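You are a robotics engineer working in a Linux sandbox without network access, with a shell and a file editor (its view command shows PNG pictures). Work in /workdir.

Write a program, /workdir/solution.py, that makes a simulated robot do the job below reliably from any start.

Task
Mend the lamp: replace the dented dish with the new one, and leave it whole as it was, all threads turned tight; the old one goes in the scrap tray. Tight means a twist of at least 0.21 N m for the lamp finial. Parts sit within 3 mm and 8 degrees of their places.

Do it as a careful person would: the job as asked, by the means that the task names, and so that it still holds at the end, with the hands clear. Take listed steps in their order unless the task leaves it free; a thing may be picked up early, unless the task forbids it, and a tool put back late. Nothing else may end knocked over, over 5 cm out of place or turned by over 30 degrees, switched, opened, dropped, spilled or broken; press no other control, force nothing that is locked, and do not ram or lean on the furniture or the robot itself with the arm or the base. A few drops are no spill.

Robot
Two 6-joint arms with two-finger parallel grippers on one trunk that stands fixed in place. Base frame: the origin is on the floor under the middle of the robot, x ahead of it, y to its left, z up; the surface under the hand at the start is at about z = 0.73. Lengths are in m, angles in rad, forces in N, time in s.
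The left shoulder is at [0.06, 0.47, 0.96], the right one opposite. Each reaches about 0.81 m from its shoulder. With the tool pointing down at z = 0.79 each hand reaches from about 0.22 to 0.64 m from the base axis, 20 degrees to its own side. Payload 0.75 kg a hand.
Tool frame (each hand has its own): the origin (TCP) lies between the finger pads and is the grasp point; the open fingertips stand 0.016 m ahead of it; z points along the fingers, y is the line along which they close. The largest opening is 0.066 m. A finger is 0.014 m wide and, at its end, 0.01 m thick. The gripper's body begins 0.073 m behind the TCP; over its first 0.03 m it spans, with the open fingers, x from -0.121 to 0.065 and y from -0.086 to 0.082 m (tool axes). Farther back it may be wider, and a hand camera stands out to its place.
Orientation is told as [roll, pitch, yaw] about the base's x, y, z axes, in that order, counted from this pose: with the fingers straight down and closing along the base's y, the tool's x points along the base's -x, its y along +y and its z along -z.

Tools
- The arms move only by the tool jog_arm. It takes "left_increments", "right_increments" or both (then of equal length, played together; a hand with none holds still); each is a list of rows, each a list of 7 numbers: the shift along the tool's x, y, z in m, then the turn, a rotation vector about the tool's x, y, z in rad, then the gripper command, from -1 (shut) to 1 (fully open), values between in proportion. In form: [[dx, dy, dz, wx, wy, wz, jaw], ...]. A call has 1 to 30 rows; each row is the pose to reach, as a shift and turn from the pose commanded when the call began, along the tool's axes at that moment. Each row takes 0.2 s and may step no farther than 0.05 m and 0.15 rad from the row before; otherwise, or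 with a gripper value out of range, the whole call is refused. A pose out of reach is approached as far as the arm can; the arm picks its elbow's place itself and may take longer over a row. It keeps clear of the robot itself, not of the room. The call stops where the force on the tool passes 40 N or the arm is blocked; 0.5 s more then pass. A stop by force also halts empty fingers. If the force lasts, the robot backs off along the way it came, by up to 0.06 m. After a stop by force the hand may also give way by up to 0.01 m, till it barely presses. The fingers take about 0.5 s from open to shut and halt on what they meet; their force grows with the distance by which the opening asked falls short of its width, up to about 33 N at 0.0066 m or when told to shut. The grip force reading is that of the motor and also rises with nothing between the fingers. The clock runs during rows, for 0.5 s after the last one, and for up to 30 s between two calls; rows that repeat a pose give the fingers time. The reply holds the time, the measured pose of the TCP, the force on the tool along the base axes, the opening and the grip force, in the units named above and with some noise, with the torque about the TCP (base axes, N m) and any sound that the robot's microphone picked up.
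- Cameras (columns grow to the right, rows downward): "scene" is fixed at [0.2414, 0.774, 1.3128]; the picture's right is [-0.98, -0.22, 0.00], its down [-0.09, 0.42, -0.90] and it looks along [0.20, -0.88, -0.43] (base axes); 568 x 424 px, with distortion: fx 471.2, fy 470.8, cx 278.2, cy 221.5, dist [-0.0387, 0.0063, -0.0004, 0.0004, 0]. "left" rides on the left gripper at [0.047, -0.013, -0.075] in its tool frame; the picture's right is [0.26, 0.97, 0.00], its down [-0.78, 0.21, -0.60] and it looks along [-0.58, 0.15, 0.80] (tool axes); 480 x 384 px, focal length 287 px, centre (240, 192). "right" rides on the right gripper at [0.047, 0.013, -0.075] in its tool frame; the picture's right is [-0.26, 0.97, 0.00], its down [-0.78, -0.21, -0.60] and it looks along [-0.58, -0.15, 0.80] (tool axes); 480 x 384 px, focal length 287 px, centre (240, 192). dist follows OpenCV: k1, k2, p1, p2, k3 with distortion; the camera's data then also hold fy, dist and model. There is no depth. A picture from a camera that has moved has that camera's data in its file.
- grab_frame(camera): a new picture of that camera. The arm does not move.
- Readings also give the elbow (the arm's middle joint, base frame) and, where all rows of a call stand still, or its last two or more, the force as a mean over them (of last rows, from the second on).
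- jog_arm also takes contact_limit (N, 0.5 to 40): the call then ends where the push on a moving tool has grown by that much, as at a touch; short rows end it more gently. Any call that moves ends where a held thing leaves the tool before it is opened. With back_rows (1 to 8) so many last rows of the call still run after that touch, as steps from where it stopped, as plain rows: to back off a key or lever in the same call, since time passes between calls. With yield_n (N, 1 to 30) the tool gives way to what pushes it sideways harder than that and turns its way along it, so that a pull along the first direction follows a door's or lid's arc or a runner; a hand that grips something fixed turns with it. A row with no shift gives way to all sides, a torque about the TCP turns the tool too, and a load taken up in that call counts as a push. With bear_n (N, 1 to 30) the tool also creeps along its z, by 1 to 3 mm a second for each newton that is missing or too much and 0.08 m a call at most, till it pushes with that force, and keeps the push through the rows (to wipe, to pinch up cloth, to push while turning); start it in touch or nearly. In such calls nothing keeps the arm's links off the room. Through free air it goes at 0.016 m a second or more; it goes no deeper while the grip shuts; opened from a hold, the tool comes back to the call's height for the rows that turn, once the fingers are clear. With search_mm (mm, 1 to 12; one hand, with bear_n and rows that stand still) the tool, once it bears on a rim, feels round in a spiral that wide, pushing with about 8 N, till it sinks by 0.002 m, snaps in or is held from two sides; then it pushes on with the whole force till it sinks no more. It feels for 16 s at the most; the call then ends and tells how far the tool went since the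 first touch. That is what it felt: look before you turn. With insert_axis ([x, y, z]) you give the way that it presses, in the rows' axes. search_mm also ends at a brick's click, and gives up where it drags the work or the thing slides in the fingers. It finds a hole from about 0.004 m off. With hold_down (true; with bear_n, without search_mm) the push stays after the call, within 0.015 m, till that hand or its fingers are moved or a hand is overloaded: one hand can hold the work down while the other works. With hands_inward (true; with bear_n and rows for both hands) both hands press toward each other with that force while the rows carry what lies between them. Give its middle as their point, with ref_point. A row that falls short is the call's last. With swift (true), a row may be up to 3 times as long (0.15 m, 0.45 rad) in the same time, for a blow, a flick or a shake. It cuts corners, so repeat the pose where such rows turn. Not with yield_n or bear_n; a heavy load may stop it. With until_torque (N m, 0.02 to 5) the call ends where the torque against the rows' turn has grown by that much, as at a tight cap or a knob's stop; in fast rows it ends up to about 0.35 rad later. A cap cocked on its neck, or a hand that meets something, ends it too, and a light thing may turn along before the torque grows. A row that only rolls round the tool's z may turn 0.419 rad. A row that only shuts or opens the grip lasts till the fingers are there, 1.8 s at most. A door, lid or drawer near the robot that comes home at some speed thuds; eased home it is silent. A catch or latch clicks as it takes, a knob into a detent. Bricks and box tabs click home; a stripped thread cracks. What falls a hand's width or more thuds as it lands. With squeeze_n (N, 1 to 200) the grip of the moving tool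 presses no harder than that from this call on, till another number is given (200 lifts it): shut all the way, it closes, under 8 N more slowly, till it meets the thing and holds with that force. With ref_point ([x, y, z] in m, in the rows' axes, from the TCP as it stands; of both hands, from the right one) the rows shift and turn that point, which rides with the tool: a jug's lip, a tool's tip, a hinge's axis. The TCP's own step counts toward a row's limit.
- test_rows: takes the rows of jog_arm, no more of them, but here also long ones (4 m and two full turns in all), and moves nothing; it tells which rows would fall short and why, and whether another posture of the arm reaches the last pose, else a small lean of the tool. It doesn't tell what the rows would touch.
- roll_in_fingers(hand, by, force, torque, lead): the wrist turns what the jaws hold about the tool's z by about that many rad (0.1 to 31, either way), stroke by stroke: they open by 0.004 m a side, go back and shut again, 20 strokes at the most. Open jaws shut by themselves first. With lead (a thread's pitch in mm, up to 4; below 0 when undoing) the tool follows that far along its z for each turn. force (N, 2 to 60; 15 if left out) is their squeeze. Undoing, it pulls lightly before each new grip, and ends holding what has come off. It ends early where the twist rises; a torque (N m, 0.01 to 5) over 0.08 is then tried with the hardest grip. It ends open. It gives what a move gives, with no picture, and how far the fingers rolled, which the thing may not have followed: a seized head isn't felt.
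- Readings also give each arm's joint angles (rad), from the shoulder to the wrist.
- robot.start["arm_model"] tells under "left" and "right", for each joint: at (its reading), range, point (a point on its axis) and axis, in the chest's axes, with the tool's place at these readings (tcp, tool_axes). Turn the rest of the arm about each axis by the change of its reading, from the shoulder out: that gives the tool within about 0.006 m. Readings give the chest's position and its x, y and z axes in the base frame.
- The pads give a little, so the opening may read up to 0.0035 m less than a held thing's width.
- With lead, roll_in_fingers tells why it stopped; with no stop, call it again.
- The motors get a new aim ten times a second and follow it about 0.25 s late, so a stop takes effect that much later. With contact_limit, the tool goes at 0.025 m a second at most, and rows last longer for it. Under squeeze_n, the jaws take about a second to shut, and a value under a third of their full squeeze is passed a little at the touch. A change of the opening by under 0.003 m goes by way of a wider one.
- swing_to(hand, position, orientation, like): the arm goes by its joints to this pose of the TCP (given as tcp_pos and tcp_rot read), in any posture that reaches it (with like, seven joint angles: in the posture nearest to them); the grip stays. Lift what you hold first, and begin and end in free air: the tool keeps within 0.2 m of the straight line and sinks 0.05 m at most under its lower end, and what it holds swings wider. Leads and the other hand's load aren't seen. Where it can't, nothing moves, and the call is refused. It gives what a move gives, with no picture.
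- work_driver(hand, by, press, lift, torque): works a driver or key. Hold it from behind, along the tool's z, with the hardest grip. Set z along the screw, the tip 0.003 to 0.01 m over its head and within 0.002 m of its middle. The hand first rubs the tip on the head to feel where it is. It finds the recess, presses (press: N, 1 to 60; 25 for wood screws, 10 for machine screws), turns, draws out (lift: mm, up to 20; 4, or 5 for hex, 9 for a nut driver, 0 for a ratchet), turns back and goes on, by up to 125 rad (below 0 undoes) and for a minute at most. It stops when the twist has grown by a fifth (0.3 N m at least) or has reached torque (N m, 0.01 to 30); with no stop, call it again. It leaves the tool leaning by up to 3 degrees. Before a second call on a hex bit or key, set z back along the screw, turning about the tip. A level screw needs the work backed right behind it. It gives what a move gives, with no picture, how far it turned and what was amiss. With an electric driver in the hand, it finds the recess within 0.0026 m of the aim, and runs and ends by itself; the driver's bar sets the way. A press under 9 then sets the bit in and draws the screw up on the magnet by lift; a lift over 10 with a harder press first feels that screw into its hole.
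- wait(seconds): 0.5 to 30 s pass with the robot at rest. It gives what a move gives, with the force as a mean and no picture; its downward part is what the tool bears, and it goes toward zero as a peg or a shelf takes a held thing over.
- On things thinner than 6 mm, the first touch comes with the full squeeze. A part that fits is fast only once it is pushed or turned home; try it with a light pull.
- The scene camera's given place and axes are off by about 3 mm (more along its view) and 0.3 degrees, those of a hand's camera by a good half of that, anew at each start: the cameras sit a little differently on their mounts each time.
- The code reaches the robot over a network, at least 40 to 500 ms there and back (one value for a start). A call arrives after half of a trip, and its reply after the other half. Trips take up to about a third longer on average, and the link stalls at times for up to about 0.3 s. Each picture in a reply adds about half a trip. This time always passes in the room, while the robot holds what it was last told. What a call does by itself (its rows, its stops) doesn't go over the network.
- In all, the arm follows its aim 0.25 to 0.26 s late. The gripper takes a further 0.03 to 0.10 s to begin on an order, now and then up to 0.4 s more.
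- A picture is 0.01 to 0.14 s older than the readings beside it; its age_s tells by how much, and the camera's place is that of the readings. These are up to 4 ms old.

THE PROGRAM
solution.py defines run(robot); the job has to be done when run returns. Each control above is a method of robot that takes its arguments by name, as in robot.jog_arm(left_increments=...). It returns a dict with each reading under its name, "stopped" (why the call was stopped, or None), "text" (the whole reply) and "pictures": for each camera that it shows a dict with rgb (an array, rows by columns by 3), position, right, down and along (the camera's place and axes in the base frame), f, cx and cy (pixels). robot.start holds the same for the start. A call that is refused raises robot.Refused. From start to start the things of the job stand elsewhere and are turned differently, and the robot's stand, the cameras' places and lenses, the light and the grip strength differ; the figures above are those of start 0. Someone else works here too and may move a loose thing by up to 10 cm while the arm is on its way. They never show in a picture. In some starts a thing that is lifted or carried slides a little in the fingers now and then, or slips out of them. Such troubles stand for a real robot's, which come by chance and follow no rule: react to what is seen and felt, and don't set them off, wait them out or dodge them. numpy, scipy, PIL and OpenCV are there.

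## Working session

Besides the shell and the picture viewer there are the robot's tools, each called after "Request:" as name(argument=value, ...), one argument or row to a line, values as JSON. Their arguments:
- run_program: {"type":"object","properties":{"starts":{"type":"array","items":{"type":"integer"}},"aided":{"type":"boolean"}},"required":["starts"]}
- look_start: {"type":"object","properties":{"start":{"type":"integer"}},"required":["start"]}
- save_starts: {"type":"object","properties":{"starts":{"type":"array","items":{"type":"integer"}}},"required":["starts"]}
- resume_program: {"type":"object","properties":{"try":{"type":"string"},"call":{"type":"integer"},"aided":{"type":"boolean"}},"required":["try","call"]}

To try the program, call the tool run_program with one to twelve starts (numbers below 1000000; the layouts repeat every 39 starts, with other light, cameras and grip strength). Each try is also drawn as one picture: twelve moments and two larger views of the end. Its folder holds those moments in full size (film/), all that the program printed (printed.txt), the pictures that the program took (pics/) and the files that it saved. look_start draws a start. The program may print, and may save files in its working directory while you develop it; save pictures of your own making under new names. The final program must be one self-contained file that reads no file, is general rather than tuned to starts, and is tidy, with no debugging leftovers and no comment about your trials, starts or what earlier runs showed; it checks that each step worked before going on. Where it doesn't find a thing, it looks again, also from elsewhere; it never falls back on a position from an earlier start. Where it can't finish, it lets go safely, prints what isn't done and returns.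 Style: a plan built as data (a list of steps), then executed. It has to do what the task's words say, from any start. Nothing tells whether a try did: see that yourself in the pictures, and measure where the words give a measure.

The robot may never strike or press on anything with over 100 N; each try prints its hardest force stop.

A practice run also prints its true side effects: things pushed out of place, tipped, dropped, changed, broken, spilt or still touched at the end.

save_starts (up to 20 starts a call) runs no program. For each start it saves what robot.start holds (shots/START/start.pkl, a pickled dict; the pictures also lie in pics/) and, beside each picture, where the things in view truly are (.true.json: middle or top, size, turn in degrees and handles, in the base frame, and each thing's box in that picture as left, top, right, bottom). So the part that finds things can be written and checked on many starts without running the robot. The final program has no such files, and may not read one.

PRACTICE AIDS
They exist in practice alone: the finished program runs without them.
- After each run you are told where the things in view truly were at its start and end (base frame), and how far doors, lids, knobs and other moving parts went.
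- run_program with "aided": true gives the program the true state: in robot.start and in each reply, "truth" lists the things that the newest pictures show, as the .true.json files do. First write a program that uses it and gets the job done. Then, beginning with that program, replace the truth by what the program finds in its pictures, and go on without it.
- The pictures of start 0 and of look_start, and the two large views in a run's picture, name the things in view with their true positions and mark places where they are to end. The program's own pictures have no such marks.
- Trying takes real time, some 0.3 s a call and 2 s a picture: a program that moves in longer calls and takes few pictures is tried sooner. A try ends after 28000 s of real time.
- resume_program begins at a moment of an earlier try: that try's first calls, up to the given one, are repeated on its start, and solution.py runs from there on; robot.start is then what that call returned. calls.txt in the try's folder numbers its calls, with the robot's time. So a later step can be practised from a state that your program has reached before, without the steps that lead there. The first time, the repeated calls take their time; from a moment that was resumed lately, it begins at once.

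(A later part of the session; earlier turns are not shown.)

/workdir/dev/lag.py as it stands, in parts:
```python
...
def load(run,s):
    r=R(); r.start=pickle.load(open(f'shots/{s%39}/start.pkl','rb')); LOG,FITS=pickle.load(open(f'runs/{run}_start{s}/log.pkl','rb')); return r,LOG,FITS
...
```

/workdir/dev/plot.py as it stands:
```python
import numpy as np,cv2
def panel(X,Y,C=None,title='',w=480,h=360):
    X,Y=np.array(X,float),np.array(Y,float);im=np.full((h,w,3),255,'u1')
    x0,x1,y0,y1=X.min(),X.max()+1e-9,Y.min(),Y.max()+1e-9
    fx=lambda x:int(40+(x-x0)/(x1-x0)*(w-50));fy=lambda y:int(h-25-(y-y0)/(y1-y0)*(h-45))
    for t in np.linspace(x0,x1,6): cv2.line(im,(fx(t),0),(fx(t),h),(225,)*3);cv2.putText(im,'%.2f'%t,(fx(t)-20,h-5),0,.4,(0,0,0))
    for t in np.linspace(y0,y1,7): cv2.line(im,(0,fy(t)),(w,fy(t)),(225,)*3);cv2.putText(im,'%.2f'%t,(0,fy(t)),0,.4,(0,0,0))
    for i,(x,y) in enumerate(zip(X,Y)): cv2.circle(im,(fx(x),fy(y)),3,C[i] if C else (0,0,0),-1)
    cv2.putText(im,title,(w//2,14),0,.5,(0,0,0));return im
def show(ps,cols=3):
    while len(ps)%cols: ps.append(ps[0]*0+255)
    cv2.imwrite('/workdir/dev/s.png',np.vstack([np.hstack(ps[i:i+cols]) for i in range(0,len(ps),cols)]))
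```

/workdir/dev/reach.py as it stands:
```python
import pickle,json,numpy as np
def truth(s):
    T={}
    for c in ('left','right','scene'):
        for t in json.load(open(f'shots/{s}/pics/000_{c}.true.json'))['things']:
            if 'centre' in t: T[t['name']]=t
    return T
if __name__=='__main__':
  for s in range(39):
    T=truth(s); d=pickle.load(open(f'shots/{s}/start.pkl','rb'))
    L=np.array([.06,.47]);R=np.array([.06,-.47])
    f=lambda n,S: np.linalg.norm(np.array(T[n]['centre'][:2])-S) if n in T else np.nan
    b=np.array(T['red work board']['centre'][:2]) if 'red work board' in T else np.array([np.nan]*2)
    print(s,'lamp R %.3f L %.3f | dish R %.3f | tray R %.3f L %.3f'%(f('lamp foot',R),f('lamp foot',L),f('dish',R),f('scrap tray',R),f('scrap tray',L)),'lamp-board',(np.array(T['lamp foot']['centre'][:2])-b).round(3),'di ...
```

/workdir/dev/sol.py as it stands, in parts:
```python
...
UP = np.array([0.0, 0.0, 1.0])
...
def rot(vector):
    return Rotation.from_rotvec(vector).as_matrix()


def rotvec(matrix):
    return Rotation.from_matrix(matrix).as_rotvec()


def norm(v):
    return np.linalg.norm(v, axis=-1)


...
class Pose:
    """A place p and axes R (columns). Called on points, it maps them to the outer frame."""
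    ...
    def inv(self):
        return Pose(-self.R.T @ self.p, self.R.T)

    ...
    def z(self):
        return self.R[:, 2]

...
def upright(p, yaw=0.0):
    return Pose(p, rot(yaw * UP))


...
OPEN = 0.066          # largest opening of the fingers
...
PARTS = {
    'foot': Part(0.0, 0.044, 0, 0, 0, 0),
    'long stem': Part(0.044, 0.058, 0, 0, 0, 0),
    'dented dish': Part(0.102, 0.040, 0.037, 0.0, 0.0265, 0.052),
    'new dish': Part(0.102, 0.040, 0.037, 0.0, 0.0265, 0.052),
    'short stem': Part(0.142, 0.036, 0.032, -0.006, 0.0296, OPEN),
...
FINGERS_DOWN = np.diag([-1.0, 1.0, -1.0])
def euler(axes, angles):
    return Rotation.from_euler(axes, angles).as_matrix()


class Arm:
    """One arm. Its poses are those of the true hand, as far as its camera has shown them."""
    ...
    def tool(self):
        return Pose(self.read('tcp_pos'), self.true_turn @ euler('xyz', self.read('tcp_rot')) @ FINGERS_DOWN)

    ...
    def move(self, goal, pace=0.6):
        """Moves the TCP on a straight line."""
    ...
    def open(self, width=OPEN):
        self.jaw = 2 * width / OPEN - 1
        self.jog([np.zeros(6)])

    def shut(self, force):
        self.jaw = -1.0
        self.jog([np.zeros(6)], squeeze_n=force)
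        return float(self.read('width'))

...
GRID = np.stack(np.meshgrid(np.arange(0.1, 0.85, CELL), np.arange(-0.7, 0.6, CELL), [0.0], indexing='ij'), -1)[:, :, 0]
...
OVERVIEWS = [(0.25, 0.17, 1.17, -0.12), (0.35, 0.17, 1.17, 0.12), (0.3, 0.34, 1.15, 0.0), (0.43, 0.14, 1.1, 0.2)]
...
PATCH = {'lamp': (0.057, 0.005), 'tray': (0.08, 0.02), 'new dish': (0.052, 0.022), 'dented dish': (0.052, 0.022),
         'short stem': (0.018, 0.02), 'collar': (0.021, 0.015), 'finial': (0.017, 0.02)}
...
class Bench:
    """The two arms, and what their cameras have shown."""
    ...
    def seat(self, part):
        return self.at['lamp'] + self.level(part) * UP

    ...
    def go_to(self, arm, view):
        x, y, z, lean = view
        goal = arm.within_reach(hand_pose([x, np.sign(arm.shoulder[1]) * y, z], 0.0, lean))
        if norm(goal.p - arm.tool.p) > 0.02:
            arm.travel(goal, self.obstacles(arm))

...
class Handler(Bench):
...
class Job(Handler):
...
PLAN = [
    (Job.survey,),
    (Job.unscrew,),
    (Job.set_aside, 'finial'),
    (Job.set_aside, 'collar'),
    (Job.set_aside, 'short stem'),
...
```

```bash
cd /workdir; cat > dev/mock.py <<'E'
import sys,pickle,time,traceback; sys.path.insert(0,'/workdir/dev')
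import numpy as np,sol
from sol import *
from reach import truth
np.set_printoptions(precision=2,suppress=True,linewidth=200)
class Fake:
    class Refused(Exception): pass
    def __init__(s,n):
        s.start=pickle.load(open(f'shots/{n}/start.pkl','rb'));s.r={k:v for k,v in s.start.items() if k.startswith(('left_','right_'))};s.r['stopped']=None;s.t=0;s.n=0;s.pics=0;s.mingap=1
    def jog_arm(s,**kw):
        side='left' if 'left_increments' in kw else 'right';rows=np.array(kw[side+'_increments']);assert 1<=len(rows)<=30
        prev=Pose()
        for w in rows:
            P=Pose(w[:3],rot(w[3:6]));d=prev.inv@P;prev=P
            assert norm(d.p)<=.05 and norm(rotvec(d.R))<=(.419 if not w[:5].any() else .15),(d.p,rotvec(d.R))
        T=Pose(s.r[side+'_tcp_pos'],euler('xyz',s.r[side+'_tcp_rot'])@FINGERS_DOWN)@P
        arm=getattr(s.job,side);job=s.job
        if 'bear_n' in kw and arm.load:
            b=T(arm.load_pose.p);floor=job.seat(arm.load).p[2] if norm((b-job.at['lamp'].p)[:2])<.01 else .745
            if arm.load=='finial' and floor>.8: floor=.947
            T=T+(-min(b[2]-floor,.0032*len(rows)+.008)*UP)
        s.r=dict(s.r);s.r[side+'_tcp_pos']=T.p;s.r[side+'_tcp_rot']=Rotation.from_matrix(T.R@FINGERS_DOWN).as_euler('xyz')
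        if rows[-1,6]>-1: s.r[side+'_width']=(rows[-1,6]+1)/2*OPEN
        s.r[side+'_wrist_torque']=-T.z*(.4 if job.undone<=0 else 0)
        s.t+=.2*len(rows)+1;s.n+=1;return s.r
    def wait(s,seconds): return s.r
Arm.aim_for=lambda s,q:q
def picture(s,**k): s.robot.pics+=1
Arm.picture=picture
def look(s,arm,name,picture=None,near=False):
    if picture is None: arm.picture()
    return True
Bench.look=look
def grasp(s,arm,part,sq): arm.shut(sq);arm.robot.r[arm.side+'_width']=PARTS[part].width
Handler.grasp=grasp
Handler.check_hold=lambda s,arm:arm.picture() or 1
Handler.is_seated=lambda s,a,p:True
Bench.top_view=lambda s,p,h:(np.ones(GRID.shape[:2]),)*2
def survey(s):
    T=s.T
    s.at={'lamp':upright([*T['lamp foot']['centre'][:2],.745],np.radians(T['lamp foot']['yaw']-18)),'tray':upright([*T['scrap tray']['centre'][:2],.745]),'new dish':upright([*T['dish']['centre'][:2],.745],np.radians(T['dish']['yaw']-18))}
    s.bare=(np.abs(GRID[...,:2]-T['red work board']['centre'][:2])<[.175,.36]).all(-1)
    for n,p in s.at.items(): s.bare&=norm((GRID-p.p)[...,:2])>PATCH[n][0]*1.3
    for a in s.arms: a.move(a.tool+max(1.1-a.tool.p[2],.005)*UP)
    for a in sorted(s.arms,key=lambda a:abs(a.tool.p[1])):
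        if abs(a.tool.p[1])<.17: s.go_to(a,OVERVIEWS[0])
    for v in OVERVIEWS[:2]:
        for a in s.arms: s.go_to(a,v)
lift=Handler.lift
def lift2(s,arm,part):
    s.notes.append('%s:%s%.2f'%(part[:3],arm.side[0],np.arccos(-arm.tool.z[2])));lift(s,arm,part)
Handler.lift=lift2
if __name__=='__main__':
  for n in map(int,sys.argv[1:]):
    r=Fake(n);job=r.job=Job(r);job.T=truth(n);job.notes=[];t=time.time()
    try:
        survey(job)
        for step,*a in PLAN[1:]: step(job,*a)
        print(n,'ok t=%d calls=%d pics=%d cpu=%d'%(r.t,r.n,r.pics,time.time()-t),*job.notes,flush=True)
    except Trouble as e: print(n,'FAIL',step.__name__,a,e,*job.notes,flush=True)
    except KeyError as e: print(n,'no truth',e)
E
OMP_NUM_THREADS=1 OPENBLAS_NUM_THREADS=1 python dev/mock.py 0 4 5
```

```text
0 ok t=437 calls=182 pics=61 cpu=18 fin:r0.00 col:r0.00 sho:r0.00 den:l0.70 new:r0.10 sho:r0.20 col:r0.00 fin:rnan
4 ok t=440 calls=182 pics=61 cpu=20 fin:r0.00 col:r0.00 sho:r0.00 den:l0.20 new:r0.00 sho:r0.00 col:r0.00 fin:r0.00
5 ok t=440 calls=182 pics=61 cpu=19 fin:r0.00 col:r0.00 sho:r0.00 den:l0.70 new:r0.00 sho:r0.00 col:rnan fin:r0.00/workdir/dev/mock.py:51: RuntimeWarning: invalid value encountered in arccos
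  s.notes.append('%s:%s%.2f'%(part[:3],arm.side[0],np.arccos(-arm.tool.z[2])));lift(s,arm,part)
```

```bash
cd /workdir; sed -i 's/np.arccos(-arm.tool.z\[2\])/np.arccos(min(1,-arm.tool.z[2]))/' dev/mock.py; export OMP_NUM_THREADS=1 OPENBLAS_NUM_THREADS=1; (python dev/mock.py $(seq 1 2 38) > /tmp/m1.txt 2>&1 &  python dev/mock.py $(seq 0 2 38) > /tmp/m2.txt 2>&1; wait); sort -n /tmp/m1.txt /tmp/m2.txt
```

```text
0 ok t=437 calls=182 pics=61 cpu=21 fin:r0.00 col:r0.00 sho:r0.00 den:l0.70 new:r0.10 sho:r0.20 col:r0.00 fin:r0.00
1 FAIL set_aside ['short stem'] there is no way to put the short stem down fin:l0.12 col:l0.10 sho:l0.10
2 ok t=436 calls=182 pics=61 cpu=21 fin:l0.00 col:l0.00 sho:l0.00 den:l0.00 new:r0.40 sho:l0.00 col:l0.00 fin:l0.00
3 ok t=461 calls=186 pics=61 cpu=22 fin:r0.00 col:r0.00 sho:r0.00 den:l0.50 new:r0.00 sho:r0.00 col:r0.00 fin:r0.00
4 ok t=440 calls=182 pics=61 cpu=20 fin:r0.00 col:r0.00 sho:r0.00 den:l0.20 new:r0.00 sho:r0.00 col:r0.00 fin:r0.00
5 ok t=440 calls=182 pics=61 cpu=20 fin:r0.00 col:r0.00 sho:r0.00 den:l0.70 new:r0.00 sho:r0.00 col:r0.00 fin:r0.00
6 ok t=457 calls=184 pics=61 cpu=22 fin:r0.00 col:r0.00 sho:r0.00 den:l0.30 new:r0.00 sho:r0.00 col:r0.00 fin:r0.00
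7 ok t=447 calls=184 pics=61 cpu=22 fin:r0.00 col:r0.10 sho:r0.10 den:l0.40 new:r0.10 sho:r0.00 col:r0.10 fin:r0.00
8 FAIL scrap ['dented dish'] the left hand cannot reach [0.44 0.18 0.85] fin:r0.12 col:r0.10 sho:r0.10
9 ok t=443 calls=182 pics=61 cpu=19 fin:r0.00 col:r0.00 sho:r0.00 den:l0.70 new:r0.00 sho:r0.30 col:r0.00 fin:r0.00
10 ok t=449 calls=182 pics=61 cpu=18 fin:r0.00 col:r0.00 sho:r0.00 den:l0.60 new:r0.00 sho:r0.00 col:r0.30 fin:r0.00
11 FAIL set_aside ['collar'] there is no way to put the collar down fin:l0.12 col:l0.20
12 ok t=440 calls=182 pics=61 cpu=20 fin:r0.00 col:r0.00 sho:r0.00 den:l0.80 new:r0.00 sho:r0.00 col:r0.00 fin:r0.00
13 ok t=433 calls=180 pics=61 cpu=21 fin:r0.00 col:r0.00 sho:r0.00 den:l0.40 new:r0.00 sho:r0.00 col:r0.00 fin:r0.00
14 ok t=442 calls=182 pics=61 cpu=17 fin:r0.00 col:r0.00 sho:r0.00 den:l0.80 new:r0.00 sho:r0.00 col:r0.00 fin:r0.00
15 ok t=456 calls=185 pics=61 cpu=17 fin:r0.00 col:r0.00 sho:r0.00 den:l0.20 new:r0.00 sho:r0.00 col:r0.00 fin:r0.00
16 FAIL set_aside ['finial'] there is no way to put the finial down fin:l0.16
17 ok t=881 calls=313 pics=95 cpu=19 fin:l0.12 col:l0.10 sho:l0.10 den:l0.10 new:r0.80 sho:l0.20 col:l0.10 fin:l0.12
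18 FAIL set_aside ['finial'] there is no way to put the finial down fin:l0.12
19 ok t=443 calls=183 pics=61 cpu=20 fin:r0.00 col:r0.10 sho:r0.10 den:l0.20 new:r0.00 sho:r0.10 col:r0.00 fin:r0.00
20 ok t=454 calls=185 pics=61 cpu=19 fin:r0.00 col:r0.00 sho:r0.00 den:l0.70 new:r0.00 sho:r0.00 col:r0.00 fin:r0.00
21 ok t=462 calls=185 pics=61 cpu=19 fin:r0.00 col:r0.00 sho:r0.00 den:l0.70 new:r0.00 sho:r0.00 col:r0.00 fin:r0.00
22 FAIL scrap ['dented dish'] there is no way to hold the dented dish with the left hand fin:r0.20 col:r0.20 sho:r0.20
23 ok t=436 calls=181 pics=61 cpu=21 fin:r0.00 col:r0.00 sho:r0.00 den:l0.30 new:r0.00 sho:r0.00 col:r0.00 fin:r0.00
24 ok t=424 calls=178 pics=61 cpu=20 fin:l0.00 col:l0.00 sho:l0.00 den:l0.00 new:r0.20 sho:l0.00 col:l0.00 fin:l0.00
25 FAIL set_aside ['finial'] there is no way to put the finial down fin:l0.00
26 ok t=427 calls=180 pics=61 cpu=20 fin:r0.00 col:r0.00 sho:r0.00 den:l0.10 new:r0.00 sho:r0.00 col:r0.00 fin:r0.00
27 ok t=469 calls=187 pics=61 cpu=19 fin:r0.00 col:r0.00 sho:r0.00 den:l0.70 new:r0.00 sho:r0.00 col:r0.00 fin:r0.00
28 ok t=887 calls=314 pics=95 cpu=23 fin:r0.20 col:r0.20 sho:r0.20 den:l0.70 new:r0.20 sho:r0.20 col:r0.20 fin:r0.20
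29 FAIL set_aside ['finial'] there is no way to put the finial down fin:l0.00
30 FAIL set_aside ['finial'] there is no way to put the finial down fin:l0.00
31 FAIL set_aside ['finial'] there is no way to put the finial down fin:l0.16
32 no truth 'scrap tray'
33 FAIL scrap ['dented dish'] there is no way to hold the dented dish with the left hand fin:r0.00 col:r0.00 sho:r0.00
34 ok t=418 calls=178 pics=61 cpu=25 fin:l0.00 col:l0.00 sho:l0.00 den:l0.00 new:r0.00 sho:l0.00 col:l0.30 fin:l0.00
35 FAIL scrap ['dented dish'] there is no way to hold the dented dish with the left hand fin:r0.00 col:r0.00 sho:r0.00
36 ok t=877 calls=313 pics=95 cpu=22 fin:r0.12 col:r0.10 sho:r0.10 den:l0.20 new:r0.20 sho:r0.20 col:r0.10 fin:r0.12
37 no truth 'scrap tray'
38 ok t=888 calls=314 pics=95 cpu=20 fin:r0.12 col:r0.20 sho:r0.20 den:l0.60 new:r0.10 sho:r0.20 col:r0.20 fin:r0.12
```

```bash
cd /workdir; cat > dev/top.py <<'E'
import sys; sys.path.insert(0,'dev')
import numpy as np,cv2
from reach import truth
from plot import show
ps=[]
for n in map(int,sys.argv[1:]):
    T=truth(n);im=np.full((300,480,3),255,'u1');P=lambda p:(int(240-p[1]*400),int(295-p[0]*400))
    b=np.array(T['red work board']['centre'][:2]);cv2.rectangle(im,P(b-[.185,.37]),P(b+[.185,.37]),(180,180,255),-1)
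    if 'scrap tray' in T: t=np.array(T['scrap tray']['centre'][:2]);cv2.rectangle(im,P(t-.075),P(t+.075),(60,60,60),-1)
    cv2.circle(im,P(T['lamp foot']['centre']),23,(0,160,220),-1);cv2.circle(im,P(T['dish']['centre']),22,(150,150,150),-1)
    for y in(.47,-.47):
        cv2.circle(im,P([.06,y]),4,(0,0,0),-1);cv2.circle(im,P([.06,y]),int(.59*400),(0,150,0),1)
    cv2.putText(im,str(n),(5,20),0,.7,(0,0,0),2);ps.append(im)
show(ps,4)
E
python dev/top.py 1 11 16 18 25 29 30 31 8 22 33 35 17 28 32 37; python - <<'E'
import pickle,numpy as np
m=pickle.load(open('/workdir/shots/0/start.pkl','rb'))['arm_model']['left'];print({k:np.round(v,3).tolist() for k,v in m.items()})
E
```

```text
Traceback (most recent call last):
  File "/workdir/dev/top.py", line 8, in <module>
    b=np.array(T['red work board']['centre'][:2]);cv2.rectangle(im,P(b-[.185,.37]),P(b+[.185,.37]),(180,180,255),-1)
               ~^^^^^^^^^^^^^^^^^^
KeyError: 'red work board'
Traceback (most recent call last):
  File "<stdin>", line 2, in <module>
numpy._core._exceptions._UFuncOutputCastingError: Cannot cast ufunc 'multiply' output from dtype('float64') to dtype('bool') with casting rule 'same_kind'
```

View /workdir/dev/s.png

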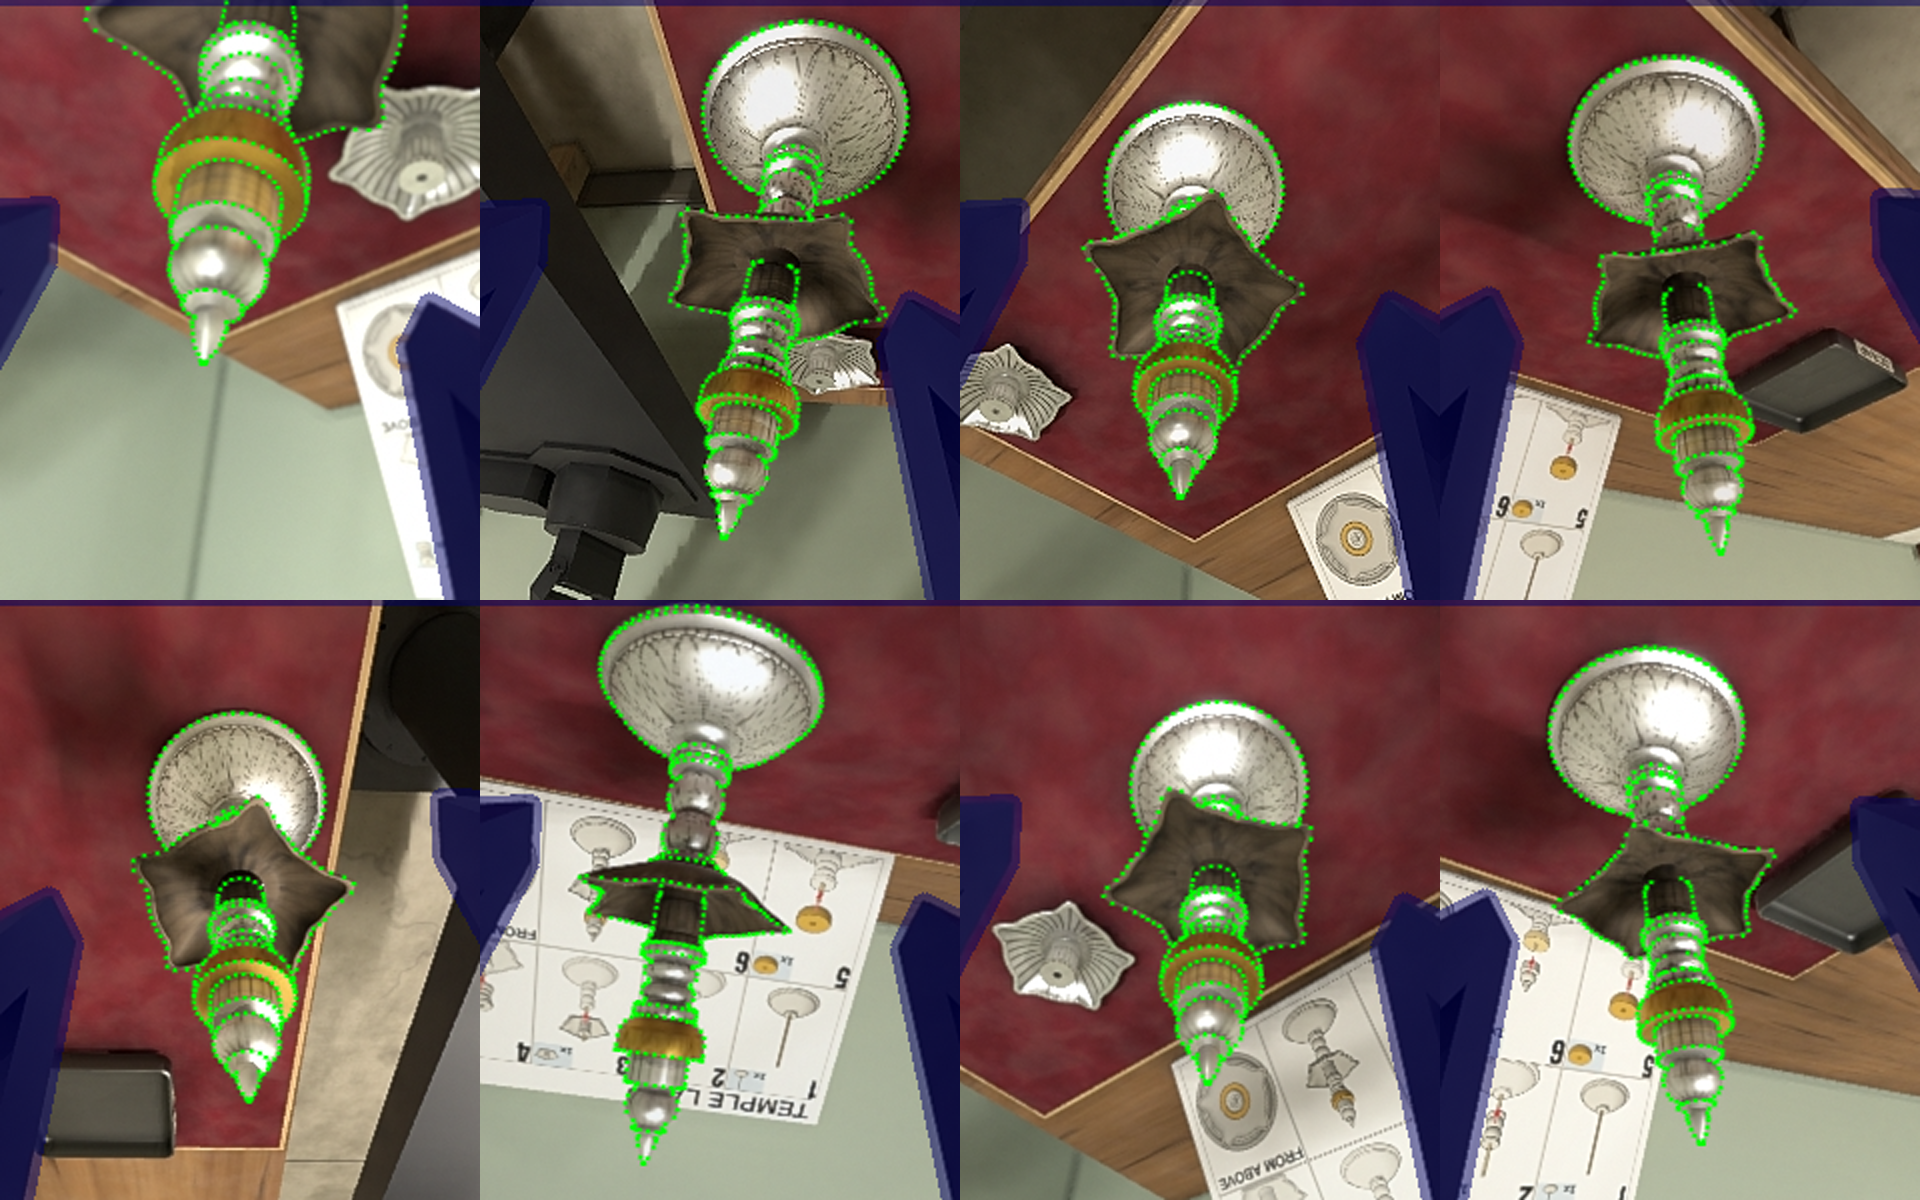

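```bash
cd /workdir; python dev/top.py 1 11 16 18 25 29 30 31 8 22 33 35 17 28 2 0; python - <<'E'
import pickle,numpy as np
m=pickle.load(open('/workdir/shots/0/start.pkl','rb'))['arm_model']['left'];print(m['range'],m['point'],m['tcp'])
E
```

```text
[[-3.05433, 3.05433], [-1.81514, 1.22173], [0.0, 0.0], [0.03491, 3.10669], [-3.05433, 3.05433], [-1.8326, 2.19911], [-3.05433, 3.05433]] [[0.06, 0.47, -0.0481], [0.06, 0.47, 0.0], [0.06, 0.47, 0.0], [0.1343, 0.3369, 0.2652], [0.2307, 0.164, 0.2934], [0.2789, 0.0775, 0.3076], [0.278, 0.0788, 0.2029]] [0.2772, 0.08, 0.1079]
```

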